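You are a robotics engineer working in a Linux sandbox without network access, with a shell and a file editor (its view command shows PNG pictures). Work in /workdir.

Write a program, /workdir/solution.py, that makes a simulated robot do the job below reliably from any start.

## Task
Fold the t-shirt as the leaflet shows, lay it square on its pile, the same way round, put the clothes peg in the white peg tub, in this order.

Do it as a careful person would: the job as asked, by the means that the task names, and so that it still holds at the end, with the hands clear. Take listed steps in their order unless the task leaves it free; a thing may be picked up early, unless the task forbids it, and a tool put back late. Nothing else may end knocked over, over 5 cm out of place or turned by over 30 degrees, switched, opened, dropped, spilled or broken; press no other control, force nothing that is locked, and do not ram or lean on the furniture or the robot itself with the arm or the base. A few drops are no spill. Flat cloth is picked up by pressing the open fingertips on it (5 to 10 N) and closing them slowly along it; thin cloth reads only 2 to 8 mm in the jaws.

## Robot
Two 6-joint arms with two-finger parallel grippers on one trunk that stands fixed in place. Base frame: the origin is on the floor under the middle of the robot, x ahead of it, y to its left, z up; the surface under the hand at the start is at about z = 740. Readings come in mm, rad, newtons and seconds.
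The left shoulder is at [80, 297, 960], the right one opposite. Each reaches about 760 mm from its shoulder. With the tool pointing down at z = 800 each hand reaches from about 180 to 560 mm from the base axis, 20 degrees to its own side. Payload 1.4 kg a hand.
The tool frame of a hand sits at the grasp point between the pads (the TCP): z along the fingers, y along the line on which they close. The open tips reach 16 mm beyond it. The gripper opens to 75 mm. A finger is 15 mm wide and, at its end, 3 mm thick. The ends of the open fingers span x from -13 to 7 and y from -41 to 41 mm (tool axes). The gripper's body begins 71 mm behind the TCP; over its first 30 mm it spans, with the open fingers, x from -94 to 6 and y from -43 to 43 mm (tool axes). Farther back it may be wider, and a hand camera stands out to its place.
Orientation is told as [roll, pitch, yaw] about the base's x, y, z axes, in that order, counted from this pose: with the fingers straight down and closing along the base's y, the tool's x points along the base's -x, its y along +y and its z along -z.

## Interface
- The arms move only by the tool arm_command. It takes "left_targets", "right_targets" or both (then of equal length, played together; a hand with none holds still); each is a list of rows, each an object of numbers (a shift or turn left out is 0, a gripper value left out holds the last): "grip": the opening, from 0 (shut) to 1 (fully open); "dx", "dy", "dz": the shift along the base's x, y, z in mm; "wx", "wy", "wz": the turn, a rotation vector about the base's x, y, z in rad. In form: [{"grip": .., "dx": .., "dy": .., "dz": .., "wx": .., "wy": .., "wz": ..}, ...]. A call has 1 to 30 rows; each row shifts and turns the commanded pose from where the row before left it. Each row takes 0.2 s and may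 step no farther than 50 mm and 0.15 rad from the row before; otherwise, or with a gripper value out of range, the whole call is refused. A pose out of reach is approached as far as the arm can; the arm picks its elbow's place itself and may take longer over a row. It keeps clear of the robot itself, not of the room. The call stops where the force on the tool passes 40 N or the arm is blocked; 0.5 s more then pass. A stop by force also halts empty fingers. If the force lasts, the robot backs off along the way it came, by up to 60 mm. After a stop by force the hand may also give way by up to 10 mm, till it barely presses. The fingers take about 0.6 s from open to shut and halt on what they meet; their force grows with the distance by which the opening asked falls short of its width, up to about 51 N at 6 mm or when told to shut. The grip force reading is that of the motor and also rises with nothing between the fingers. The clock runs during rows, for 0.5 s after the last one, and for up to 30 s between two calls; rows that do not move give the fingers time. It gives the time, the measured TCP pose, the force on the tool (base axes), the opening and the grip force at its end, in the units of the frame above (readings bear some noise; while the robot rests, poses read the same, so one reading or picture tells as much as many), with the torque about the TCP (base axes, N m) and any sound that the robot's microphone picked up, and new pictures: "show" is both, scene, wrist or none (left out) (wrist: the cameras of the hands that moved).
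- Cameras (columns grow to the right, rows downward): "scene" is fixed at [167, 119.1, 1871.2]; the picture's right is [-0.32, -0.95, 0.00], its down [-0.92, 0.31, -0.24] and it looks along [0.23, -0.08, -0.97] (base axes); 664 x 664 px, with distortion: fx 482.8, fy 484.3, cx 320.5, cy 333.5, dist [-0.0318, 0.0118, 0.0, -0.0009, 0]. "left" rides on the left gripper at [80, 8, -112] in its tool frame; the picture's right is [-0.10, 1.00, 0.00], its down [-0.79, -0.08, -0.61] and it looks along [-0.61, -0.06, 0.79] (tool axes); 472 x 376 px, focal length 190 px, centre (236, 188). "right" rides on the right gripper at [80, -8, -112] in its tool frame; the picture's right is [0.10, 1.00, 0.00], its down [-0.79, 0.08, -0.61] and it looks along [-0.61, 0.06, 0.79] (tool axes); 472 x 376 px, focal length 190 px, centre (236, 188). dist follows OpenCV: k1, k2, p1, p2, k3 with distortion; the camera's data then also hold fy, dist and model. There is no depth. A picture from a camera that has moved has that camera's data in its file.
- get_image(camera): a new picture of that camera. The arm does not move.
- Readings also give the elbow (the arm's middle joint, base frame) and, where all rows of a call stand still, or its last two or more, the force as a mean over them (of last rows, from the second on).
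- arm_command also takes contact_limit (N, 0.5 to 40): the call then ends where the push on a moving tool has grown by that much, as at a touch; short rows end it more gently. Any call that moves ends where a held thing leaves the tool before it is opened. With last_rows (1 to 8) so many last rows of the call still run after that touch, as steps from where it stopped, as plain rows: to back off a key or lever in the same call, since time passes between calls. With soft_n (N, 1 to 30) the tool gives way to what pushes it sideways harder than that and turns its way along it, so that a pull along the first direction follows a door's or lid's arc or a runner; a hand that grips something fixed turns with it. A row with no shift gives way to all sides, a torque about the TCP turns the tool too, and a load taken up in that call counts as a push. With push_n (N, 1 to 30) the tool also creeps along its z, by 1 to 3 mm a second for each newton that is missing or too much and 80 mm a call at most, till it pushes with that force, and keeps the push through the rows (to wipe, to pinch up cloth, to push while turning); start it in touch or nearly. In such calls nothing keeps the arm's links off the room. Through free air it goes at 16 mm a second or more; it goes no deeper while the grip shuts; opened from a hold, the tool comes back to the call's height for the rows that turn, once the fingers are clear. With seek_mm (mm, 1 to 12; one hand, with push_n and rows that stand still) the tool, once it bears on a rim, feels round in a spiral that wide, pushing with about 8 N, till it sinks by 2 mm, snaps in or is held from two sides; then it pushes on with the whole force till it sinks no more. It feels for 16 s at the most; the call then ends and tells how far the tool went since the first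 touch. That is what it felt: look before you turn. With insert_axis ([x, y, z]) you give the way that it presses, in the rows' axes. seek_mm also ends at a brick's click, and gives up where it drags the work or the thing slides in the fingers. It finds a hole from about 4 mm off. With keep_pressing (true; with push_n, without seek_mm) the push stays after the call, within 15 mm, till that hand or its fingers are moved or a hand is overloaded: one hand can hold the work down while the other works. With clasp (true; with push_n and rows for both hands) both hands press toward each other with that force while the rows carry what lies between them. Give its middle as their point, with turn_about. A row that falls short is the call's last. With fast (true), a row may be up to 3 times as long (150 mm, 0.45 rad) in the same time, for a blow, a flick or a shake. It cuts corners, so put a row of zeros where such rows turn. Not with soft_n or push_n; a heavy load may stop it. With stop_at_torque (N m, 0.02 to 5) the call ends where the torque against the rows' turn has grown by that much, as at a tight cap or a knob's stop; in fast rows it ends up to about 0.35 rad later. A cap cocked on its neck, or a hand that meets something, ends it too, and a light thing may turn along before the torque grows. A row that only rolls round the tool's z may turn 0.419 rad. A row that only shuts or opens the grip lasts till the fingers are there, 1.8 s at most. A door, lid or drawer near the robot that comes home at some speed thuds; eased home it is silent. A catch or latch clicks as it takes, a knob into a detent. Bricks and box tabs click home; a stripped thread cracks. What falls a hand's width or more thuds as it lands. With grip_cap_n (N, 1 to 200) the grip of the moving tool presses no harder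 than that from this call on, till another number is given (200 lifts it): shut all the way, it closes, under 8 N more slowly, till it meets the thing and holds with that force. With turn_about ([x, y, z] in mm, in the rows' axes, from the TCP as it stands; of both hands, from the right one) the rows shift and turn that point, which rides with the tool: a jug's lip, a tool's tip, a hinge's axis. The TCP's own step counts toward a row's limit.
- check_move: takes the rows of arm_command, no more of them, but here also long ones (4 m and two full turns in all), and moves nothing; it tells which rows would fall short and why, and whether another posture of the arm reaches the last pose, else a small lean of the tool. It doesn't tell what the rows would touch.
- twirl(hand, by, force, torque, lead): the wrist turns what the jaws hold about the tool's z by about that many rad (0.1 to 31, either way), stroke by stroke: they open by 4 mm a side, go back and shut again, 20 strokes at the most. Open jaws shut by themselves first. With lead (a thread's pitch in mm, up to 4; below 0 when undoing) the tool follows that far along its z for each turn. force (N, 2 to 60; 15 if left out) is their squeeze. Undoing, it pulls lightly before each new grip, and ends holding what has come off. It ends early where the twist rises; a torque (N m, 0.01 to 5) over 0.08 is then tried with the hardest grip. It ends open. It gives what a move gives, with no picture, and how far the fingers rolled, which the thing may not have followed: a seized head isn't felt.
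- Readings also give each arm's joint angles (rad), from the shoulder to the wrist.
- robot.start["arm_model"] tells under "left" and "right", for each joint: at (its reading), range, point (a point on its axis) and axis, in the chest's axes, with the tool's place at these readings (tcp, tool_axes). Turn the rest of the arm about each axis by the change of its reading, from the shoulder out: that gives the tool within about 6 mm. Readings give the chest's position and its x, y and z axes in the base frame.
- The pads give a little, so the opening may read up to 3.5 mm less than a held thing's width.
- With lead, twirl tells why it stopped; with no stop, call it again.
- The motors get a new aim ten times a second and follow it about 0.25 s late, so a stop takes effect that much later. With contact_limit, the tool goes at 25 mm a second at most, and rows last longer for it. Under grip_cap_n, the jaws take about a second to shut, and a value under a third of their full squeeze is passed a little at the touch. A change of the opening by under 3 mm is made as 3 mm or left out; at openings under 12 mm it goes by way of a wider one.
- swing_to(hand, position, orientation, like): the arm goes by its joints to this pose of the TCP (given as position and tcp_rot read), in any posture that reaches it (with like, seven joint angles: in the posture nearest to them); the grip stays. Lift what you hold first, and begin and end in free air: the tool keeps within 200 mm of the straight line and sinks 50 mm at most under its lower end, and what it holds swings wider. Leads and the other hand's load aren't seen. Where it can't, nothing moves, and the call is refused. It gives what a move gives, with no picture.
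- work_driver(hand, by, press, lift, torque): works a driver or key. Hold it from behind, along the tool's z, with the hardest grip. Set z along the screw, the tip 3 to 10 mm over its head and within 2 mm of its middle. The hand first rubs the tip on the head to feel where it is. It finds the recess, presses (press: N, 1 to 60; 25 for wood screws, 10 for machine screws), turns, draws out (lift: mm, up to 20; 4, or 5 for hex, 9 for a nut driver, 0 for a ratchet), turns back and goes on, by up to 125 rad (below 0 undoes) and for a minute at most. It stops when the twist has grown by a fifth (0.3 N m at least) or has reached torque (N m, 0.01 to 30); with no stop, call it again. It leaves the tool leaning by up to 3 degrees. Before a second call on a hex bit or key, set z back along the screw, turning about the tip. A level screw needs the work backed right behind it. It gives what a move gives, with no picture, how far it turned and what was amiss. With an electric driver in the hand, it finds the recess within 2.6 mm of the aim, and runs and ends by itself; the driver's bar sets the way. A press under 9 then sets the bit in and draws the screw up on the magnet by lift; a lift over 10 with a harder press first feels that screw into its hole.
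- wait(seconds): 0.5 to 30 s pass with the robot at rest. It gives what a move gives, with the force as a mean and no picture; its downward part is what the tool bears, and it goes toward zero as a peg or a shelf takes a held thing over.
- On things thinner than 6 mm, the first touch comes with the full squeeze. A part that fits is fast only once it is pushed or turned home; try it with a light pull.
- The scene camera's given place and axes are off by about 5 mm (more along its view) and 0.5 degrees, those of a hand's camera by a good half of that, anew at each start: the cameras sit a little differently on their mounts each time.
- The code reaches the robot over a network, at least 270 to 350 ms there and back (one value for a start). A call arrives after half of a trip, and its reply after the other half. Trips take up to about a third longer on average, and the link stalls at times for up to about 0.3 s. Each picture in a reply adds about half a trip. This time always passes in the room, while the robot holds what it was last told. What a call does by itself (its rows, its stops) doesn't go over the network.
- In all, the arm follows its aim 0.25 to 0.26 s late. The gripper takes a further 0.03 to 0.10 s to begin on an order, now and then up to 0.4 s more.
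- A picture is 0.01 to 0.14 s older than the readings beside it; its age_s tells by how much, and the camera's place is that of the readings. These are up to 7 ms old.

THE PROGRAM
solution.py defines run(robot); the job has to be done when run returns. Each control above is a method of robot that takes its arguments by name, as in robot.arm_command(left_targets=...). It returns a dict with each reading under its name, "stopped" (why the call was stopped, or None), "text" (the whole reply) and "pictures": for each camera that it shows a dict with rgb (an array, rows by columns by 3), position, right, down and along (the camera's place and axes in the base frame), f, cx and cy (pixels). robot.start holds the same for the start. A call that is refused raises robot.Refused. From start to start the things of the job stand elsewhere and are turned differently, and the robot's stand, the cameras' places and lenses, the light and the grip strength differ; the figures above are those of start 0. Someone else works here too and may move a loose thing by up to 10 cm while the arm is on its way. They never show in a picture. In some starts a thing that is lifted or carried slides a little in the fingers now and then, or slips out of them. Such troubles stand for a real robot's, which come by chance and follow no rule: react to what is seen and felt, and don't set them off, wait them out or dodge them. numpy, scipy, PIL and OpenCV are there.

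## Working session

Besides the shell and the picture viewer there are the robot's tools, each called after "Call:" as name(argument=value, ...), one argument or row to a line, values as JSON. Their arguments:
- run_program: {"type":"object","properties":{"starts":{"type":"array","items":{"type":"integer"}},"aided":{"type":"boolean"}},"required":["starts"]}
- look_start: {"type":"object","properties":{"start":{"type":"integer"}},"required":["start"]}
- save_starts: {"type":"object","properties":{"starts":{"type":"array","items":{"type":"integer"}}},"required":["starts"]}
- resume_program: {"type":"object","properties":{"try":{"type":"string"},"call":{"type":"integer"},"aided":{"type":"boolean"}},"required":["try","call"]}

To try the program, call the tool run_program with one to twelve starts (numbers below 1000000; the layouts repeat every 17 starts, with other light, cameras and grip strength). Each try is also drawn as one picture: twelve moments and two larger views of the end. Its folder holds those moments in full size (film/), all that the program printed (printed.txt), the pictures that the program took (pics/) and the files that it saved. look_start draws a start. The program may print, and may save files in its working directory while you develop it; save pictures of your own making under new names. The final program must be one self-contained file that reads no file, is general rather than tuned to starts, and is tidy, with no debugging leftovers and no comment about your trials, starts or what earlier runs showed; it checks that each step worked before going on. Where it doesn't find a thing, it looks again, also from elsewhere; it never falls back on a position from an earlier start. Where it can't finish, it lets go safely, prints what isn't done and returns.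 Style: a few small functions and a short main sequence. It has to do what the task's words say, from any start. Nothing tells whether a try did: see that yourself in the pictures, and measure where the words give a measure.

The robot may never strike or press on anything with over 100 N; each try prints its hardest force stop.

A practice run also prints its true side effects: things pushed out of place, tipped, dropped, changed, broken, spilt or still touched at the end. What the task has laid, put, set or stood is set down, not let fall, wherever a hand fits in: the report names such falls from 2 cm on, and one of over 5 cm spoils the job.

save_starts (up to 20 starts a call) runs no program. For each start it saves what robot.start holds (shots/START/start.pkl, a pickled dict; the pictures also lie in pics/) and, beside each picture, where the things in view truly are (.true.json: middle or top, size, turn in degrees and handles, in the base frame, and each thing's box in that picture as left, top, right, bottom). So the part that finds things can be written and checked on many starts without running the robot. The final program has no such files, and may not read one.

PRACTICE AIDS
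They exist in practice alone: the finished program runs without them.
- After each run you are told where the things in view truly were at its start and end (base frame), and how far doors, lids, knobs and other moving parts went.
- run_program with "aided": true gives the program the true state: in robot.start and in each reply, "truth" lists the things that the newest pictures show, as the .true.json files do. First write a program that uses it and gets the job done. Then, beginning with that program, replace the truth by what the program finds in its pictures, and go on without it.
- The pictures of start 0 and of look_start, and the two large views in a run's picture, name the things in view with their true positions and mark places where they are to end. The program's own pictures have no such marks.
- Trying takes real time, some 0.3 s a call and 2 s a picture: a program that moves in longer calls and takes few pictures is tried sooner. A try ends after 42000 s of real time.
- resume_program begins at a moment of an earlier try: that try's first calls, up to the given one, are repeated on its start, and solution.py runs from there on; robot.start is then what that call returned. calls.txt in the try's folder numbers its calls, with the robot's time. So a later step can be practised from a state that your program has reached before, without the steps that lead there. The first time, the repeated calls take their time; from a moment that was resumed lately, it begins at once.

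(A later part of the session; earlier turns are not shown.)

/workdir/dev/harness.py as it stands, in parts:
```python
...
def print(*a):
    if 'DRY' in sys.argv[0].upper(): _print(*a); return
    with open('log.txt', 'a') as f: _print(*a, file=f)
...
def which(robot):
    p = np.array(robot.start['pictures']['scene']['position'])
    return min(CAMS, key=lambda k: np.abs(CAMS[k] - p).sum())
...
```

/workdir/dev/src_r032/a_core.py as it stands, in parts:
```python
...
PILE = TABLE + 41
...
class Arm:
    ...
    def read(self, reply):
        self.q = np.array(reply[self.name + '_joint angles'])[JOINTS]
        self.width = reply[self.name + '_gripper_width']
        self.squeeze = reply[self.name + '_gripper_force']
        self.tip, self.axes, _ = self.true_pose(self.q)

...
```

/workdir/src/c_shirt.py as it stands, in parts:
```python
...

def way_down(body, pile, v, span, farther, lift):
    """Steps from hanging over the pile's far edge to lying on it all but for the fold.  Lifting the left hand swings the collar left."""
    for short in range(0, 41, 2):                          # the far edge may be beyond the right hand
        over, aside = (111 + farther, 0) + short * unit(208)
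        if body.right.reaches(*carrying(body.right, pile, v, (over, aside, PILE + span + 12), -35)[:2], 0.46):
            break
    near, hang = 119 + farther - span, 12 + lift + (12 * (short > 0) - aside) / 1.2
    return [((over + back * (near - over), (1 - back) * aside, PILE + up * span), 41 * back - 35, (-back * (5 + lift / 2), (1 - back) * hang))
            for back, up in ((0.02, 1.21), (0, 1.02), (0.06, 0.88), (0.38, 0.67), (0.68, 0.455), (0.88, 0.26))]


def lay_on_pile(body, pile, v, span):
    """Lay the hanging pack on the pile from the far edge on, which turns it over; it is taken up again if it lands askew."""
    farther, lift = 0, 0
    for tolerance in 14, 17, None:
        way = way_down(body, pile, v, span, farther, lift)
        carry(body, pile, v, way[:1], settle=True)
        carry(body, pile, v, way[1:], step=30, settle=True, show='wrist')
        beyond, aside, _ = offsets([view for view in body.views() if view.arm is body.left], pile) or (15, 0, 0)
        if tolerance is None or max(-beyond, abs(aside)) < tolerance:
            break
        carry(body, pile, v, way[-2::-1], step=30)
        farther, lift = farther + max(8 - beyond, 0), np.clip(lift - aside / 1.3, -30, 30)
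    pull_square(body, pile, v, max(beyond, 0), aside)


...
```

View /workdir/v/pa033.png

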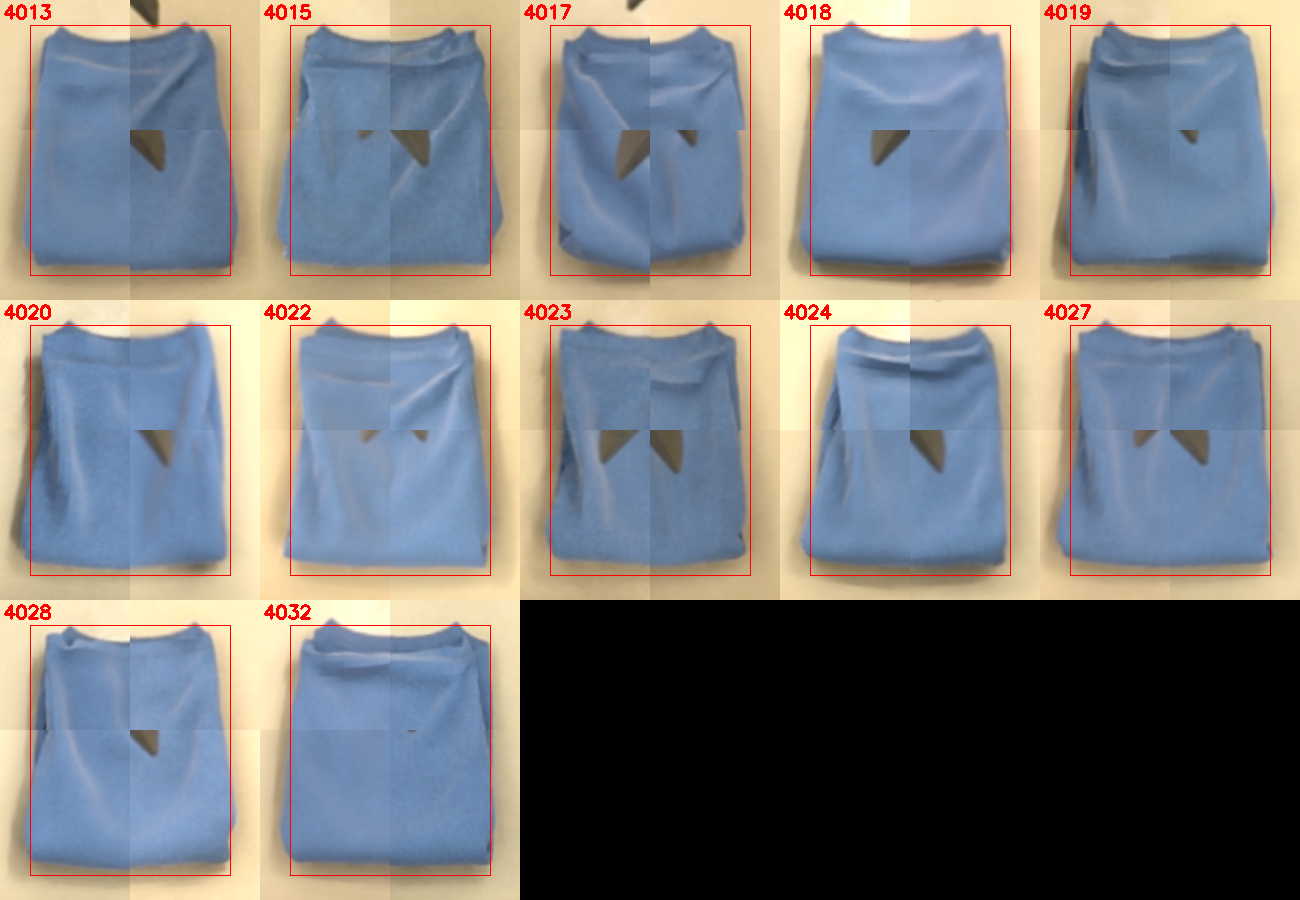

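View /workdir/v/lt033.png

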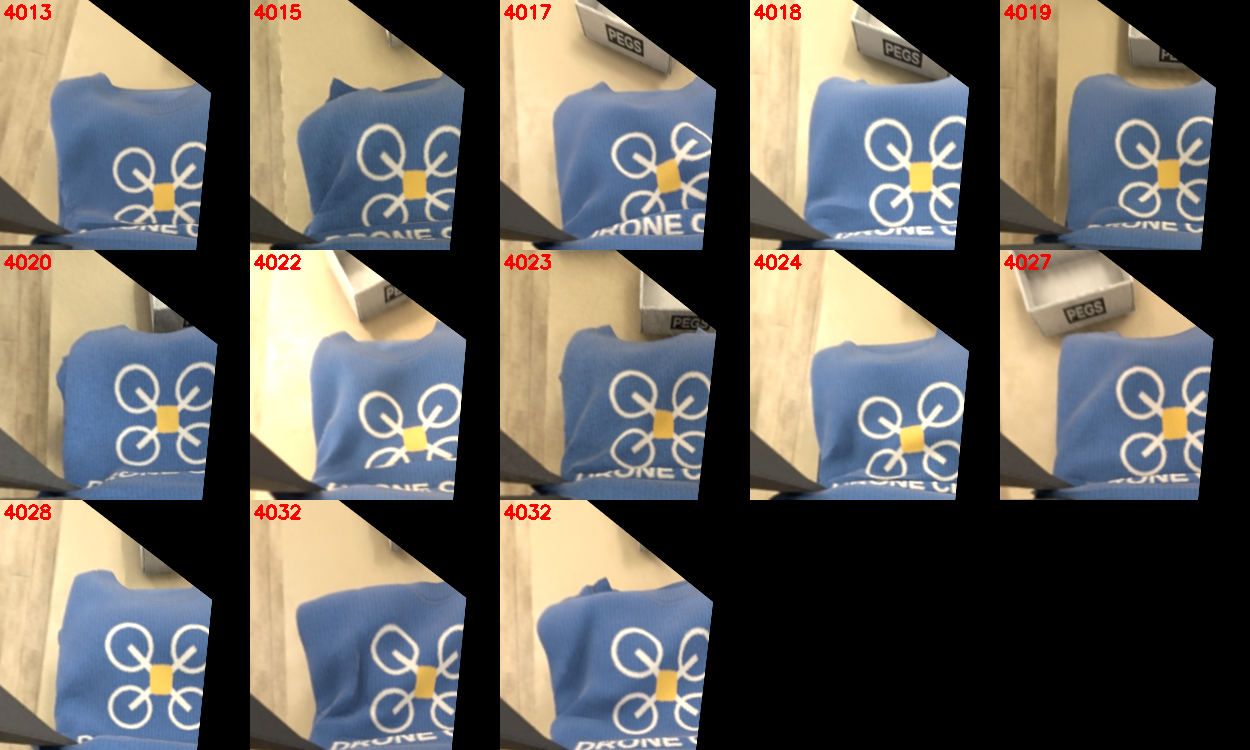

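```bash
cd /workdir && cat > dev/hp.py <<'E'
import sys,re,glob
for R in sys.argv[1:]:
  for d in sorted(glob.glob(f'/workdir/runs/{R}_*')):
    T=open(d+'/log.txt').read().split('\n');out=[];pr={}
    for l in T:
        m=re.match(r'\s*(\d+) (\w+)\s+t=\S+ T=\S+ ([lr]) tip \[(.*?)\] miss \[(.*?)\] F \[(.*?)\] w (\S+) (\S+)',l)
        if not m: continue
        k,who,a,tip,miss,F,w,g=m.groups()
        if who=='fold_hem': break
        if who=='press': pr[a]=(float(F.split(',')[2]),float(tip.split()[2]),miss.split())
        if who=='pinch_end': out.append(f'{a} F{pr[a][0]:3.0f} z{pr[a][1]-740:4.1f} dx{float(pr[a][2][0]):3.0f} dy{float(pr[a][2][1]):3.0f} w{w}')
    print(R,d[-4:],' | '.join(out))
E
python dev/hp.py 025 031 032 033; cat dev/x12.py | head -30
```

```text
025 1003 l F 21 z 4.9 dx -4 dy  1 w3.5 | r F 12 z 1.5 dx -4 dy -4 w3.8
025 1004 l F 16 z 2.3 dx -2 dy  3 w3.0 | r F 12 z-0.2 dx -7 dy -3 w4.3
025 1005 l F 13 z 2.8 dx -0 dy  3 w0.0 | r F 14 z-0.2 dx -6 dy -4 w3.2 | l F 15 z 2.4 dx -1 dy  4 w3.5
025 1006 l F 13 z 1.0 dx -3 dy  2 w2.0 | r F 16 z 2.5 dx -2 dy -3 w4.1 | l F 12 z 0.1 dx -4 dy  4 w3.4
025 1007 l F 18 z 3.1 dx -2 dy  3 w4.1 | r F 15 z 2.4 dx -4 dy -3 w3.5
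025 1008 l F 19 z 5.1 dx -3 dy  1 w3.1 | r F 12 z 0.3 dx -5 dy -5 w2.8
025 1009 l F 11 z 2.2 dx -1 dy -0 w3.9 | r F 16 z 0.5 dx -4 dy -4 w4.5
025 1010 l F 20 z 4.7 dx -5 dy  4 w3.0 | r F 10 z 0.2 dx -7 dy -3 w2.9
025 1013 l F 19 z 3.8 dx -3 dy  3 w2.7 | r F 16 z 2.5 dx -4 dy -4 w3.5
025 1016 l F 16 z 4.0 dx -4 dy  2 w3.2 | r F 17 z 1.5 dx -4 dy -4 w4.0
025 1017 l F  7 z 1.9 dx -3 dy  3 w3.5 | r F 19 z 3.9 dx -4 dy -2 w3.2
025 1018 l F 16 z 4.0 dx -2 dy  3 w4.3 | r F 16 z 1.9 dx -4 dy -4 w4.0
031 2007 l F 19 z 2.8 dx -2 dy  4 w2.9 | r F 12 z 1.7 dx -3 dy -0 w4.2
031 2008 l F 16 z 0.4 dx -4 dy  4 w1.5 | r F 11 z-0.9 dx -5 dy -4 w3.3 | l F 14 z 0.2 dx -3 dy  4 w2.7
031 2009 l F 17 z 2.1 dx -4 dy  3 w2.0 | r F 16 z 3.3 dx -1 dy -3 w2.9 | l F 14 z 1.7 dx -3 dy  3 w4.6
031 2012 l F 17 z 3.1 dx -3 dy  3 w4.0 | r F 15 z 2.3 dx -3 dy -4 w4.2
031 2013 l F 18 z 5.8 dx -2 dy  1 w3.6 | r F 12 z-0.1 dx -5 dy -3 w4.0
031 2014 l F 16 z 3.5 dx -2 dy  3 w3.0 | r F 15 z 2.5 dx -4 dy -2 w4.2
031 2015 l F 17 z 4.1 dx -4 dy  2 w3.3 | r F  9 z-0.1 dx -6 dy -4 w3.6
031 2017 l F 14 z 4.0 dx -2 dy  2 w2.8 | r F 14 z 3.2 dx -0 dy -0 w3.1
031 2018 l F 15 z 3.4 dx -2 dy  2 w4.0 | r F 11 z 0.4 dx -8 dy -3 w3.2
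031 2019 l F 14 z 2.2 dx -2 dy  3 w3.0 | r F 12 z 1.0 dx -4 dy -3 w2.7
031 2020 l F 16 z 1.7 dx -4 dy  3 w2.8 | r F 15 z 2.7 dx -2 dy -4 w4.2
031 2022 l F 15 z 1.4 dx -2 dy  3 w2.2 | r F 12 z 1.6 dx -5 dy -3 w3.2 | l F 13 z 1.0 dx -3 dy  4 w4.0
032 3009 l F 19 z 3.7 dx -4 dy  3 w4.0 | r F 17 z 3.0 dx -2 dy -2 w2.2 | r F 14 z 2.6 dx -6 dy -6 w4.2
032 3011 l F 13 z-1.3 dx -5 dy  6 w2.1 | r F 11 z 0.1 dx -6 dy -4 w3.8 | l F 14 z-2.0 dx -4 dy  6 w3.6
032 3012 l F 10 z-3.3 dx -8 dy  7 w1.6 | r F 16 z 1.6 dx -3 dy -5 w4.4 | l F  7 z-2.9 dx -8 dy  7 w2.4
032 3013 l F 20 z 4.6 dx -2 dy  2 w3.2 | r F 15 z 1.4 dx -4 dy -4 w2.0 | r F 11 z 1.0 dx -4 dy -3 w2.1
032 3014 l F 20 z 5.2 dx -2 dy  1 w4.1 | r F 16 z 0.1 dx -3 dy -6 w3.2
032 3015 l F 13 z 0.8 dx -4 dy  4 w2.2 | r F 18 z 4.5 dx -4 dy -4 w2.2 | l F 12 z-0.3 dx -3 dy  2 w3.8 | r F 16 z 3.4 dx -2 dy -2 w4.2
032 3018 l F 15 z 1.4 dx -4 dy  1 w4.6 | r F 12 z 0.7 dx -6 dy -2 w4.3
032 3019 l F 15 z 3.9 dx -3 dy  4 w4.3 | r F 12 z 1.8 dx -3 dy -2 w4.3
032 3020 l F 19 z 5.2 dx -3 dy  2 w4.5 | r F 11 z 1.9 dx -3 dy -3 w4.2
032 3022 l F 16 z 3.3 dx -3 dy  3 w3.2 | r F 12 z 0.3 dx -6 dy -6 w3.5
032 3023 l F 12 z 1.1 dx -3 dy  1 w3.2 | r F 15 z 2.7 dx -2 dy -1 w3.5
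032 3024 l F 10 z 1.6 dx -5 dy  3 w2.5 | r F 15 z 1.3 dx -3 dy -4 w3.4
033 4013 l F  9 z 1.7 dx -3 dy  1 w2.0 | r F 17 z 0.5 dx-12 dy -1 w4.5 | l F 14 z 1.9 dx -2 dy  4 w2.9
033 4015 l F 11 z-3.0 dx -8 dy  7 w1.8 | r F 14 z 0.5 dx -3 dy -6 w3.5 | l F 10 z-3.2 dx -6 dy  6 w4.2
033 4017 l F 17 z 3.5 dx -2 dy  2 w3.1 | r F 11 z-0.6 dx -3 dy -3 w0.0 | r F 12 z-1.4 dx -4 dy -5 w2.2
033 4018 l F 17 z 2.3 dx -4 dy  3 w3.2 | r F 14 z 2.9 dx -2 dy -2 w3.1
033 4019 l F 14 z 2.9 dx -3 dy  2 w1.6 | r F 14 z 2.1 dx -4 dy -2 w4.2 | l F 13 z 1.5 dx -4 dy  2 w4.0
033 4020 l F 19 z 2.6 dx -2 dy  4 w3.9 | r F 14 z 1.0 dx -5 dy -2 w3.9
033 4022 l F 20 z 3.4 dx -3 dy  3 w3.8 | r F 14 z 1.7 dx -2 dy -3 w4.4
033 4023 l F 12 z 2.7 dx -6 dy -1 w3.1 | r F  9 z 0.2 dx -5 dy -0 w3.5
033 4024 l F 16 z 2.6 dx -2 dy  4 w3.1 | r F 10 z-0.6 dx -7 dy -3 w3.9
033 4027 l F 16 z 2.3 dx -4 dy  5 w3.6 | r F 15 z 1.9 dx -2 dy -3 w4.1
033 4028 l F 18 z 2.5 dx -2 dy  3 w4.2 | r F 17 z 2.7 dx -5 dy -1 w2.7
033 4032 l F 12 z 0.5 dx -4 dy  4 w3.0 | r F 14 z-0.5 dx -4 dy -4 w2.6
US = np.arange(-90, 101, 15)
def prof(views, fr):
    p, n = outline_of(views, 10, PILE + 4); p = fr.local(p); n = n @ fr.axes.T
    return np.array([[np.median(s * p[m, 1]) if (m := (s * n[:, 1] > .6) & (abs(p[:, 0] - u) < 8) & (abs(s * p[:, 1] - 105) < 45)).sum() > 2 else np.nan for u in US] for s in (1, -1)])
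def see(body, pile, tag):
    views = over_pile(body, pile, PILE + 20); note('tag', tag); note('pile', (pile.origin, pile.heading))
    for row in prof(views, pile): print('   prof', tag, ' '.join(f'{x:3.0f}' for x in row))
    offsets(views[:1], pile)
def tuck(body, pile, side, u, v):
    arm = body.left
    heading = pile.heading + side * 90
    place = lambda v, z: at(pile.world((u, side * (v + 10))), PILE + z)
    tilt = arm.tilt_for([place(135, 0), place(135, 60)], heading)
    print('   tilt', tilt)
    axes = hand_axes(heading, tilt)
    hover(body, {arm: Goal(place(135, 0), axes, 0.8)}, PILE - 22)
    body.move({arm: [Goal(place(112, -3)), Goal(place(98, 2)), Goal(place(v, 3))]}, step=6, settle=True, show='both')
    body.move({arm: [Goal(place(125, 4)), Goal(place(130, 90))]}, step=20)
def run(robot):
    body, pile, s = restore(robot)
    see(body, pile, 'before')
    for side in 1, -1:
        tuck(body, pile, side, 55, 88)
    see(body, pile, 'after')
    on_pile(body, pile, 'end')
```

Call:
save_starts(
  starts=[5001,5018,5035,5052,5069,5086,5103,5120,5004,5021,5011,5028],
)

```text
shots/5001: start.pkl, pics/000_scene.true.json, pics/000_right.true.json, pics/000_left.true.json
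shots/5018: start.pkl, pics/000_scene.true.json, pics/000_right.true.json, pics/000_left.true.json
shots/5035: start.pkl, pics/000_scene.true.json, pics/000_right.true.json, pics/000_left.true.json
shots/5052: start.pkl, pics/000_scene.true.json, pics/000_right.true.json, pics/000_left.true.json
shots/5069: start.pkl, pics/000_scene.true.json, pics/000_right.true.json, pics/000_left.true.json
shots/5086: start.pkl, pics/000_scene.true.json, pics/000_right.true.json, pics/000_left.true.json
shots/5103: start.pkl, pics/000_scene.true.json, pics/000_right.true.json, pics/000_left.true.json
shots/5120: start.pkl, pics/000_scene.true.json, pics/000_right.true.json, pics/000_left.true.json
shots/5004: start.pkl, pics/000_scene.true.json, pics/000_right.true.json, pics/000_left.true.json
shots/5021: start.pkl, pics/000_scene.true.json, pics/000_right.true.json, pics/000_left.true.json
shots/5011: start.pkl, pics/000_scene.true.json, pics/000_right.true.json, pics/000_left.true.json
shots/5028: start.pkl, pics/000_scene.true.json, pics/000_right.true.json, pics/000_left.true.json
```

```bash
cd /workdir && cp -r src dev/src_r033 && cat dev/x13.py && grep -n -A8 'def on_pile\|def which' dev/*.py | cut -c1-260 | head -40
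```

```text
_run13 = run
def run(robot):
    global HEM, CUFF, stow_peg
    s = which(robot)
    if s in (1004, 1006, 1008, 1010, 1016, 1018): HEM, CUFF = (6, 3), (6, -7)
    print('variant', s, HEM, CUFF)
    stow_peg = lambda body: None
    _run13(robot)
dev/h2.py:53:def on_pile(body, pile, tag):
dev/h2.py-54-    put_aside(body, body.right)
dev/h2.py-55-    body.travel({body.left: Goal(np.array([330., 60, 1000]), hand_axes(-45, 0), 1.0)}, 950, show='scene', settle=True)
dev/h2.py-56-    t = truth_of(body, 'folded'); true = Frame(CONV(t['centre']), t['yaw'] + 90 + SHIRT0.heading) if t and t['centre'][2] > 760 else pile
dev/h2.py-57-    note('pile', (true.origin, true.heading)); note('tag', tag); s = true_shirt(body.reply)
dev/h2.py-58-    if 'corners' in s:
dev/h2.py-59-        c = true.local([CONV(p) for p in s['corners']]); print('   on pile', tag, 'middle', c.mean(0), 'corners', c.round().ravel(), 'top', s['top_z'], 'neck', true.local(CONV(s['neck'])), 'fit', true.local(pile.origin))
dev/h2.py-60-    else: print('   on pile', s)
--
dev/harness.py:31:def which(robot):
dev/harness.py-32-    p = np.array(robot.start['pictures']['scene']['position'])
dev/harness.py-33-    return min(CAMS, key=lambda k: np.abs(CAMS[k] - p).sum())
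dev/harness.py-34-def stage(body, frame, u0, u1, w=104):
dev/harness.py-35-    if type(body.robot).__name__ == 'Fake':
dev/harness.py-36-        body.robot.paint([frame.world([(u0, -w), (u1, -w), (u1, w), (u0, w)])])
dev/harness.py-37-        true_shirt(body.robot.start)['neck'] = list(frame.world((u1, 0)))
```

```bash
cd /workdir && python - <<'E'
f='src/c_shirt.py'
s=open(f).read()
a=s.index("    near, hang = 119 + farther - span");b=s.index("def lay_on_pile")
s=s[:a]+'''    hang, lead = 12 + lift + (12 * (short > 0) - aside) / 1.2, LEAD * short
    far = np.array([over + lead / 2, aside, lead, hang, -35])
    near = np.array([119 + farther - span, 0, -5 - lift / 2, 0, 6])
    return [((u, across, PILE + up * span), lean, skew)
            for back, up in ((0.02, 1.21), (0, 1.02), (0.06, 0.88), (0.38, 0.67), (0.68, 0.455), (0.88, 0.26))
            for u, across, *skew, lean in [far + back * (near - far)]]


'''+s[b:]
s=s.replace("def way_down(","LEAD = 0.7\n\n\ndef way_down(")
open(f,'w').write(s)
open('dev/x14.py','w').write('''_run14 = run
def run(robot):
    global LEAD, stow_peg
    s = which(robot)
    LEAD = 1.2 if s in (5018, 5052, 5086, 5120, 5021, 5028) else 0.6
    print('variant', s, LEAD)
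    stow_peg = lambda body: None
    _run14(robot)
''')
E
python dev/build.py h2 x10 x14; cat dev/dr.sh; dev/dr.sh 5018 5021 2>&1 | grep -i 'carry\|variant\|error\|time\|!!' | cut -c1-150 | head -40
```

```text
#!/bin/bash
python /workdir/dev/dry.py "$@" 2>&1 | awk '/==|!!!|short|   q|REFUSED|Error|Trace|pack|strip|File|not done/{print;next} {split($0,a,"miss \\[");split(a[2],b,"]");n=split(b[1],c," ");m=0;for(i=1;i<=n;i++){v=c[i]<0?-c[i]:c[i];if(v>m)m=v}; if(m>6&&$2!="pinch"&&$2!="press"&&$2!="scoop"&&$2!="shove")print}' | cut -c1-170
== time 268.50000000000006
== time 265.9000000000001
```

Call:
run_program(
  starts=[5001,5018,5035,5052,5069,5086,5103,5120,5004,5021,5011,5028],
  aided=true,
)

```text
start 5001: the program ran to its end; ended at 322 s after 102 calls; force stops 0; side effects: none; picture: runs/035_start5001/film.png
truly, at the start (base frame, mm): blue club t-shirt middle [484.0, 80.0, 742.0], its own corners (two of the hem, then the upper outer ends) [[224.0, -102.0, 742.0], [224.0, 262.0, 743.0], [611.0, 355.0, 743.0], [611.0, -195.0, 743.0]], the middle of its top edge [708.0, 80.0, 742.0], 100% lying open; clothes peg middle [397.0, -182.0, 748.0], turned -24.0 degrees; white peg tub top [632.0, 454.0, 744.0], turned -82.0 degrees; folded blue t-shirt middle [375.0, 496.0, 771.0], turned -92.0 degrees; folded blue t-shirt middle [384.0, 486.0, 750.0], turned -95.0 degrees; field tray middle [365.0, -347.0, 755.0], turned -90.0 degrees; peg tub middle [632.0, 454.0, 756.0], turned -82.0 degrees
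truly, at the end (base frame, mm): blue club t-shirt middle [358.0, 488.0, 796.0], its own corners (two of the hem, then the upper outer ends) [[458.0, 512.0, 793.0], [430.0, 431.0, 796.0], [429.0, 504.0, 801.0], [377.0, 443.0, 800.0]], the middle of its top edge [492.0, 496.0, 782.0], 29% lying open; clothes peg middle [397.0, -182.0, 748.0], turned -24.0 degrees; white peg tub top [632.0, 454.0, 744.0], turned -82.0 degrees; folded blue t-shirt middle [375.0, 496.0, 771.0], turned -92.0 degrees; folded blue t-shirt middle [384.0, 486.0, 750.0], turned -95.0 degrees; field tray middle [365.0, -347.0, 755.0], turned -90.0 degrees

start 5018: the program ran to its end; ended at 328 s after 103 calls; force stops 0; side effects: none; picture: runs/035_start5018/film.png
truly, at the start (base frame, mm): blue club t-shirt middle [484.0, 80.0, 742.0], its own corners (two of the hem, then the upper outer ends) [[224.0, -102.0, 742.0], [224.0, 262.0, 743.0], [611.0, 355.0, 743.0], [611.0, -195.0, 743.0]], the middle of its top edge [708.0, 80.0, 742.0], 100% lying open; clothes peg middle [397.0, -182.0, 748.0], turned -24.0 degrees; white peg tub top [632.0, 454.0, 744.0], turned -82.0 degrees; field tray middle [365.0, -347.0, 755.0], turned -90.0 degrees; folded blue t-shirt middle [375.0, 496.0, 771.0], turned -92.0 degrees; folded blue t-shirt middle [384.0, 486.0, 750.0], turned -95.0 degrees; landing cloth middle [597.0, -331.0, 769.0], its own corners [[575.0, -313.0, 767.0], [620.0, -433.0, 745.0], [529.0, -230.0, 766.0], [614.0, -272.0, 740.0]], 16% lying open; peg tub middle [632.0, 454.0, 756.0], turned -82.0 degrees
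truly, at the end (base frame, mm): blue club t-shirt middle [363.0, 491.0, 794.0], its own corners (two of the hem, then the upper outer ends) [[463.0, 512.0, 791.0], [436.0, 390.0, 792.0], [415.0, 550.0, 800.0], [389.0, 441.0, 797.0]], the middle of its top edge [499.0, 499.0, 776.0], 28% lying open; clothes peg middle [397.0, -182.0, 748.0], turned -24.0 degrees; white peg tub top [632.0, 454.0, 744.0], turned -82.0 degrees; folded blue t-shirt middle [375.0, 496.0, 771.0], turned -92.0 degrees; folded blue t-shirt middle [384.0, 486.0, 750.0], turned -95.0 degrees; field tray middle [365.0, -347.0, 755.0], turned -90.0 degrees

start 5035: the program ran to its end; ended at 305 s after 95 calls; force stops 0; side effects: none; picture: runs/035_start5035/film.png
truly, at the start (base frame, mm): blue club t-shirt middle [484.0, 80.0, 742.0], its own corners (two of the hem, then the upper outer ends) [[224.0, -102.0, 742.0], [224.0, 262.0, 743.0], [611.0, 355.0, 743.0], [611.0, -195.0, 743.0]], the middle of its top edge [708.0, 80.0, 742.0], 100% lying open; clothes peg middle [397.0, -182.0, 748.0], turned -24.0 degrees; white peg tub top [632.0, 454.0, 744.0], turned -82.0 degrees; field tray middle [365.0, -347.0, 755.0], turned -90.0 degrees; folded blue t-shirt middle [375.0, 496.0, 771.0], turned -92.0 degrees; folded blue t-shirt middle [384.0, 486.0, 750.0], turned -95.0 degrees
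truly, at the end (base frame, mm): blue club t-shirt middle [362.0, 493.0, 796.0], its own corners (two of the hem, then the upper outer ends) [[458.0, 526.0, 789.0], [432.0, 438.0, 791.0], [432.0, 532.0, 809.0], [382.0, 464.0, 796.0]], the middle of its top edge [488.0, 490.0, 783.0], 27% lying open; clothes peg middle [397.0, -182.0, 748.0], turned -24.0 degrees; white peg tub top [632.0, 454.0, 744.0], turned -82.0 degrees; folded blue t-shirt middle [375.0, 496.0, 771.0], turned -92.0 degrees; folded blue t-shirt middle [384.0, 486.0, 750.0], turned -95.0 degrees; field tray middle [365.0, -347.0, 755.0], turned -90.0 degrees

start 5052: the program ran to its end; ended at 360 s after 111 calls; force stops 0; side effects: none; picture: runs/035_start5052/film.png
truly, at the start (base frame, mm): blue club t-shirt middle [484.0, 80.0, 742.0], its own corners (two of the hem, then the upper outer ends) [[224.0, -102.0, 742.0], [224.0, 262.0, 743.0], [611.0, 355.0, 743.0], [611.0, -195.0, 743.0]], the middle of its top edge [708.0, 80.0, 742.0], 100% lying open; clothes peg middle [397.0, -182.0, 748.0], turned -24.0 degrees; white peg tub top [632.0, 454.0, 744.0], turned -82.0 degrees; folded blue t-shirt middle [375.0, 496.0, 771.0], turned -92.0 degrees; folded blue t-shirt middle [384.0, 486.0, 750.0], turned -95.0 degrees; field tray middle [365.0, -347.0, 755.0], turned -90.0 degrees; peg tub middle [632.0, 454.0, 756.0], turned -82.0 degrees
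truly, at the end (base frame, mm): blue club t-shirt middle [369.0, 493.0, 793.0], its own corners (two of the hem, then the upper outer ends) [[471.0, 518.0, 790.0], [446.0, 459.0, 791.0], [458.0, 503.0, 792.0], [383.0, 467.0, 786.0]], the middle of its top edge [502.0, 501.0, 773.0], 30% lying open; clothes peg middle [397.0, -182.0, 748.0], turned -24.0 degrees; white peg tub top [632.0, 454.0, 744.0], turned -82.0 degrees; folded blue t-shirt middle [375.0, 496.0, 771.0], turned -92.0 degrees; folded blue t-shirt middle [384.0, 486.0, 750.0], turned -95.0 degrees; field tray middle [365.0, -347.0, 755.0], turned -90.0 degrees

start 5069: the program ran to its end; ended at 376 s after 106 calls; force stops 0; side effects: none; picture: runs/035_start5069/film.png
truly, at the start (base frame, mm): blue club t-shirt middle [484.0, 80.0, 742.0], its own corners (two of the hem, then the upper outer ends) [[224.0, -102.0, 742.0], [224.0, 262.0, 743.0], [611.0, 355.0, 743.0], [611.0, -195.0, 743.0]], the middle of its top edge [708.0, 80.0, 742.0], 100% lying open; clothes peg middle [397.0, -182.0, 748.0], turned -24.0 degrees; white peg tub top [632.0, 454.0, 744.0], turned -82.0 degrees; folded blue t-shirt middle [375.0, 496.0, 771.0], turned -92.0 degrees; folded blue t-shirt middle [384.0, 486.0, 750.0], turned -95.0 degrees; field tray middle [365.0, -347.0, 755.0], turned -90.0 degrees; peg tub middle [632.0, 454.0, 756.0], turned -82.0 degrees
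truly, at the end (base frame, mm): blue club t-shirt middle [363.0, 494.0, 795.0], its own corners (two of the hem, then the upper outer ends) [[456.0, 548.0, 787.0], [451.0, 435.0, 790.0], [443.0, 502.0, 798.0], [393.0, 456.0, 795.0]], the middle of its top edge [496.0, 487.0, 782.0], 29% lying open; clothes peg middle [397.0, -182.0, 748.0], turned -24.0 degrees; white peg tub top [632.0, 454.0, 744.0], turned -82.0 degrees; folded blue t-shirt middle [375.0, 496.0, 771.0], turned -92.0 degrees; folded blue t-shirt middle [384.0, 486.0, 750.0], turned -95.0 degrees; field tray middle [365.0, -347.0, 755.0], turned -90.0 degrees; landing cloth middle [597.0, -331.0, 769.0], its own corners [[575.0, -313.0, 767.0], [620.0, -433.0, 745.0], [529.0, -230.0, 766.0], [614.0, -272.0, 740.0]], 16% lying open

start 5086: the program ran to its end; ended at 311 s after 97 calls; force stops 0; side effects: none; picture: runs/035_start5086/film.png
truly, at the start (base frame, mm): blue club t-shirt middle [484.0, 80.0, 742.0], its own corners (two of the hem, then the upper outer ends) [[224.0, -102.0, 742.0], [224.0, 262.0, 743.0], [611.0, 355.0, 743.0], [611.0, -195.0, 743.0]], the middle of its top edge [708.0, 80.0, 742.0], 100% lying open; clothes peg middle [397.0, -182.0, 748.0], turned -24.0 degrees; white peg tub top [632.0, 454.0, 744.0], turned -82.0 degrees; folded blue t-shirt middle [375.0, 496.0, 771.0], turned -92.0 degrees; folded blue t-shirt middle [384.0, 486.0, 750.0], turned -95.0 degrees; field tray middle [365.0, -347.0, 755.0], turned -90.0 degrees; peg tub middle [632.0, 454.0, 756.0], turned -82.0 degrees; landing cloth middle [597.0, -331.0, 769.0], its own corners [[575.0, -313.0, 767.0], [620.0, -433.0, 745.0], [529.0, -230.0, 766.0], [614.0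, -272.0, 740.0]], 16% lying open
truly, at the end (base frame, mm): blue club t-shirt middle [372.0, 495.0, 795.0], its own corners (two of the hem, then the upper outer ends) [[476.0, 543.0, 794.0], [450.0, 452.0, 792.0], [432.0, 541.0, 798.0], [411.0, 458.0, 791.0]], the middle of its top edge [498.0, 493.0, 775.0], 28% lying open; clothes peg middle [397.0, -182.0, 748.0], turned -24.0 degrees; white peg tub top [632.0, 454.0, 744.0], turned -82.0 degrees; folded blue t-shirt middle [375.0, 496.0, 771.0], turned -92.0 degrees; folded blue t-shirt middle [384.0, 486.0, 750.0], turned -95.0 degrees; field tray middle [365.0, -347.0, 755.0], turned -90.0 degrees; landing cloth middle [597.0, -331.0, 769.0], its own corners [[575.0, -313.0, 767.0], [620.0, -433.0, 745.0], [529.0, -230.0, 766.0], [614.0, -272.0, 740.0]], 16% lying open

start 5103: the program ran to its end; ended at 390 s after 109 calls; force stops 0; side effects: none; picture: runs/035_start5103/film.png
truly, at the start (base frame, mm): blue club t-shirt middle [484.0, 80.0, 742.0], its own corners (two of the hem, then the upper outer ends) [[224.0, -102.0, 742.0], [224.0, 262.0, 743.0], [611.0, 355.0, 743.0], [611.0, -195.0, 743.0]], the middle of its top edge [708.0, 80.0, 742.0], 100% lying open; clothes peg middle [397.0, -182.0, 748.0], turned -24.0 degrees; white peg tub top [632.0, 454.0, 744.0], turned -82.0 degrees; folded blue t-shirt middle [375.0, 496.0, 771.0], turned -92.0 degrees; folded blue t-shirt middle [384.0, 486.0, 750.0], turned -95.0 degrees; field tray middle [365.0, -347.0, 755.0], turned -90.0 degrees; landing cloth middle [597.0, -331.0, 769.0], its own corners [[575.0, -313.0, 767.0], [620.0, -433.0, 745.0], [529.0, -230.0, 766.0], [614.0, -272.0, 740.0]], 16% lying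 open
truly, at the end (base frame, mm): blue club t-shirt middle [360.0, 496.0, 796.0], its own corners (two of the hem, then the upper outer ends) [[445.0, 505.0, 794.0], [455.0, 458.0, 786.0], [437.0, 523.0, 805.0], [396.0, 458.0, 790.0]], the middle of its top edge [489.0, 483.0, 783.0], 27% lying open; clothes peg middle [397.0, -182.0, 748.0], turned -24.0 degrees; white peg tub top [632.0, 454.0, 744.0], turned -82.0 degrees; folded blue t-shirt middle [375.0, 496.0, 771.0], turned -92.0 degrees; folded blue t-shirt middle [384.0, 486.0, 750.0], turned -95.0 degrees; field tray middle [365.0, -347.0, 755.0], turned -90.0 degrees; landing cloth middle [597.0, -331.0, 769.0], its own corners [[575.0, -313.0, 767.0], [620.0, -433.0, 745.0], [529.0, -230.0, 766.0], [614.0, -272.0, 740.0]], 16% lying open

start 5120: the program ran to its end; ended at 379 s after 110 calls; force stops 0; side effects: none; picture: runs/035_start5120/film.png
truly, at the start (base frame, mm): blue club t-shirt middle [484.0, 80.0, 742.0], its own corners (two of the hem, then the upper outer ends) [[224.0, -102.0, 742.0], [224.0, 262.0, 743.0], [611.0, 355.0, 743.0], [611.0, -195.0, 743.0]], the middle of its top edge [708.0, 80.0, 742.0], 100% lying open; clothes peg middle [397.0, -182.0, 748.0], turned -24.0 degrees; white peg tub top [632.0, 454.0, 744.0], turned -82.0 degrees; folded blue t-shirt middle [375.0, 496.0, 771.0], turned -92.0 degrees; folded blue t-shirt middle [384.0, 486.0, 750.0], turned -95.0 degrees; peg tub middle [632.0, 454.0, 756.0], turned -82.0 degrees; field tray middle [365.0, -347.0, 755.0], turned -90.0 degrees
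truly, at the end (base frame, mm): blue club t-shirt middle [367.0, 492.0, 794.0], its own corners (two of the hem, then the upper outer ends) [[468.0, 587.0, 786.0], [458.0, 454.0, 792.0], [437.0, 503.0, 790.0], [401.0, 454.0, 790.0]], the middle of its top edge [500.0, 485.0, 776.0], 30% lying open; clothes peg middle [397.0, -182.0, 748.0], turned -24.0 degrees; white peg tub top [632.0, 454.0, 744.0], turned -82.0 degrees; folded blue t-shirt middle [375.0, 496.0, 771.0], turned -92.0 degrees; folded blue t-shirt middle [384.0, 486.0, 750.0], turned -95.0 degrees; field tray middle [365.0, -347.0, 755.0], turned -90.0 degrees; landing cloth middle [597.0, -331.0, 769.0], its own corners [[575.0, -313.0, 767.0], [620.0, -433.0, 745.0], [529.0, -230.0, 766.0], [614.0, -272.0, 740.0]], 16% lying open

start 5004: the program ran to its end; ended at 322 s after 99 calls; force stops 0; side effects: none; picture: runs/035_start5004/film.png
truly, at the start (base frame, mm): blue club t-shirt middle [434.0, 80.0, 742.0], its own corners (two of the hem, then the upper outer ends) [[174.0, -102.0, 742.0], [174.0, 262.0, 743.0], [561.0, 355.0, 743.0], [561.0, -195.0, 743.0]], the middle of its top edge [658.0, 80.0, 742.0], 100% lying open; clothes peg middle [346.0, -184.0, 748.0], turned 1.0 degrees; white peg tub top [533.0, 503.0, 744.0], turned -107.0 degrees; folded blue t-shirt middle [309.0, 500.0, 771.0], turned -88.0 degrees; folded blue t-shirt middle [319.0, 494.0, 750.0], turned -90.0 degrees; field tray middle [315.0, -347.0, 755.0], turned -90.0 degrees; peg tub middle [533.0, 503.0, 756.0], turned -107.0 degrees; landing cloth middle [547.0, -331.0, 769.0], its own corners [[525.0, -313.0, 767.0], [570.0, -433.0, 745.0], [479.0, -230.0, 766.0], [564.0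, -272.0, 740.0]], 16% lying open
truly, at the end (base frame, mm): blue club t-shirt middle [312.0, 496.0, 794.0], its own corners (two of the hem, then the upper outer ends) [[407.0, 556.0, 786.0], [398.0, 465.0, 786.0], [388.0, 529.0, 799.0], [350.0, 465.0, 793.0]], the middle of its top edge [438.0, 501.0, 769.0], 29% lying open; clothes peg middle [346.0, -184.0, 748.0], turned 1.0 degrees; white peg tub top [533.0, 503.0, 744.0], turned -107.0 degrees; folded blue t-shirt middle [308.0, 500.0, 771.0], turned -88.0 degrees; folded blue t-shirt middle [319.0, 494.0, 750.0], turned -90.0 degrees; field tray middle [315.0, -347.0, 755.0], turned -90.0 degrees; peg tub middle [533.0, 503.0, 756.0], turned -107.0 degrees; landing cloth middle [547.0, -331.0, 769.0], its own corners [[525.0, -313.0, 767.0], [570.0, -433.0, 745.0], [479.0, -230.0, 766.0], [564.0, -272.0, 740.0]], 16% lying open

start 5021: the program ran to its end; ended at 361 s after 104 calls; force stops 0; side effects: none; picture: runs/035_start5021/film.png
truly, at the start (base frame, mm): blue club t-shirt middle [434.0, 80.0, 742.0], its own corners (two of the hem, then the upper outer ends) [[174.0, -102.0, 742.0], [174.0, 262.0, 743.0], [561.0, 355.0, 743.0], [561.0, -195.0, 743.0]], the middle of its top edge [658.0, 80.0, 742.0], 100% lying open; clothes peg middle [346.0, -184.0, 748.0], turned 1.0 degrees; white peg tub top [533.0, 503.0, 744.0], turned -107.0 degrees; folded blue t-shirt middle [309.0, 500.0, 771.0], turned -88.0 degrees; folded blue t-shirt middle [319.0, 494.0, 750.0], turned -90.0 degrees; peg tub middle [533.0, 503.0, 756.0], turned -107.0 degrees; field tray middle [315.0, -347.0, 755.0], turned -90.0 degrees; leaflet middle [754.0, 432.0, 873.0], turned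 -90.0 degrees; landing cloth middle [547.0, -331.0, 769.0], its own corners [[525.0, -313.0, 767.0], [570.0, -433.0, 745.0], [479.0, -230.0, 766.0], [564.0, -272.0, 740.0]], 16% lying open
truly, at the end (base frame, mm): blue club t-shirt middle [312.0, 494.0, 794.0], its own corners (two of the hem, then the upper outer ends) [[408.0, 583.0, 786.0], [383.0, 463.0, 789.0], [403.0, 506.0, 786.0], [362.0, 484.0, 786.0]], the middle of its top edge [436.0, 492.0, 773.0], 30% lying open; clothes peg middle [346.0, -184.0, 748.0], turned 1.0 degrees; white peg tub top [533.0, 503.0, 744.0], turned -107.0 degrees; folded blue t-shirt middle [308.0, 500.0, 771.0], turned -88.0 degrees; folded blue t-shirt middle [319.0, 494.0, 750.0], turned -90.0 degrees; field tray middle [315.0, -347.0, 755.0], turned -90.0 degrees; peg tub middle [533.0, 503.0, 756.0], turned -107.0 degrees; landing cloth middle [547.0, -331.0, 769.0], its own corners [[525.0, -313.0, 767.0], [570.0, -433.0, 745.0], [479.0, -230.0, 766.0], [564.0, -272.0, 740.0]], 16% lying open

start 5011: the program ran to its end; ended at 304 s after 94 calls; force stops 0; side effects: none; picture: runs/035_start5011/film.png
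truly, at the start (base frame, mm): blue club t-shirt middle [434.0, 30.0, 742.0], its own corners (two of the hem, then the upper outer ends) [[174.0, -152.0, 742.0], [174.0, 212.0, 743.0], [561.0, 305.0, 743.0], [561.0, -245.0, 743.0]], the middle of its top edge [658.0, 30.0, 742.0], 100% lying open; clothes peg middle [290.0, -190.0, 748.0], turned -1.0 degrees; white peg tub top [593.0, 421.0, 744.0], turned -88.0 degrees; folded blue t-shirt middle [378.0, 459.0, 771.0], turned -92.0 degrees; folded blue t-shirt middle [387.0, 449.0, 750.0], turned -94.0 degrees; peg tub middle [593.0, 421.0, 756.0], turned -88.0 degrees; field tray middle [315.0, -397.0, 755.0], turned -90.0 degrees; landing cloth middle [547.0, -381.0, 769.0], its own corners [[525.0, -363.0, 767.0], [570.0, -483.0, 745.0], [479.0, -280.0, 766.0], [564.0, -322.0, 740.0]], 16% lying open; leaflet middle [765.0, 347.0, 873.0], turned -90.0 degrees
truly, at the end (base frame, mm): blue club t-shirt middle [375.0, 455.0, 795.0], its own corners (two of the hem, then the upper outer ends) [[478.0, 486.0, 784.0], [469.0, 403.0, 786.0], [428.0, 513.0, 811.0], [391.0, 397.0, 794.0]], the middle of its top edge [503.0, 463.0, 773.0], 28% lying open; clothes peg middle [290.0, -190.0, 748.0], turned -1.0 degrees; white peg tub top [593.0, 421.0, 744.0], turned -88.0 degrees; folded blue t-shirt middle [378.0, 459.0, 771.0], turned -92.0 degrees; field tray middle [315.0, -397.0, 755.0], turned -90.0 degrees; landing cloth middle [547.0, -381.0, 769.0], its own corners [[525.0, -363.0, 767.0], [570.0, -483.0, 745.0], [479.0, -280.0, 766.0], [564.0, -322.0, 740.0]], 16% lying open; peg tub middle [593.0, 421.0, 756.0], turned -88.0 degrees

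start 5028: the program ran to its end; ended at 321 s after 99 calls; force stops 0; side effects: none; picture: runs/035_start5028/film.png
truly, at the start (base frame, mm): blue club t-shirt middle [434.0, 30.0, 742.0], its own corners (two of the hem, then the upper outer ends) [[174.0, -152.0, 742.0], [174.0, 212.0, 743.0], [561.0, 305.0, 743.0], [561.0, -245.0, 743.0]], the middle of its top edge [658.0, 30.0, 742.0], 100% lying open; clothes peg middle [290.0, -190.0, 748.0], turned -1.0 degrees; white peg tub top [593.0, 421.0, 744.0], turned -88.0 degrees; folded blue t-shirt middle [378.0, 459.0, 771.0], turned -92.0 degrees; folded blue t-shirt middle [387.0, 449.0, 750.0], turned -94.0 degrees; field tray middle [315.0, -397.0, 755.0], turned -90.0 degrees; peg tub middle [593.0, 421.0, 756.0], turned -88.0 degrees; landing cloth middle [547.0, -381.0, 769.0], its own corners [[525.0, -363.0, 767.0], [570.0, -483.0, 745.0], [479.0, -280.0, 766.0], [564.0, -322.0, 740.0]], 16% lying open
truly, at the end (base frame, mm): blue club t-shirt middle [387.0, 458.0, 793.0], its own corners (two of the hem, then the upper outer ends) [[497.0, 534.0, 787.0], [474.0, 411.0, 791.0], [465.0, 476.0, 795.0], [438.0, 427.0, 792.0]], the middle of its top edge [510.0, 452.0, 770.0], 30% lying open; clothes peg middle [290.0, -190.0, 748.0], turned -1.0 degrees; white peg tub top [593.0, 421.0, 744.0], turned -88.0 degrees; folded blue t-shirt middle [378.0, 459.0, 771.0], turned -92.0 degrees; field tray middle [315.0, -397.0, 755.0], turned -90.0 degrees; landing cloth middle [547.0, -381.0, 769.0], its own corners [[525.0, -363.0, 767.0], [570.0, -483.0, 745.0], [479.0, -280.0, 766.0], [564.0, -322.0, 740.0]], 16% lying open; peg tub middle [593.0, 421.0, 756.0], turned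 -88.0 degrees
```

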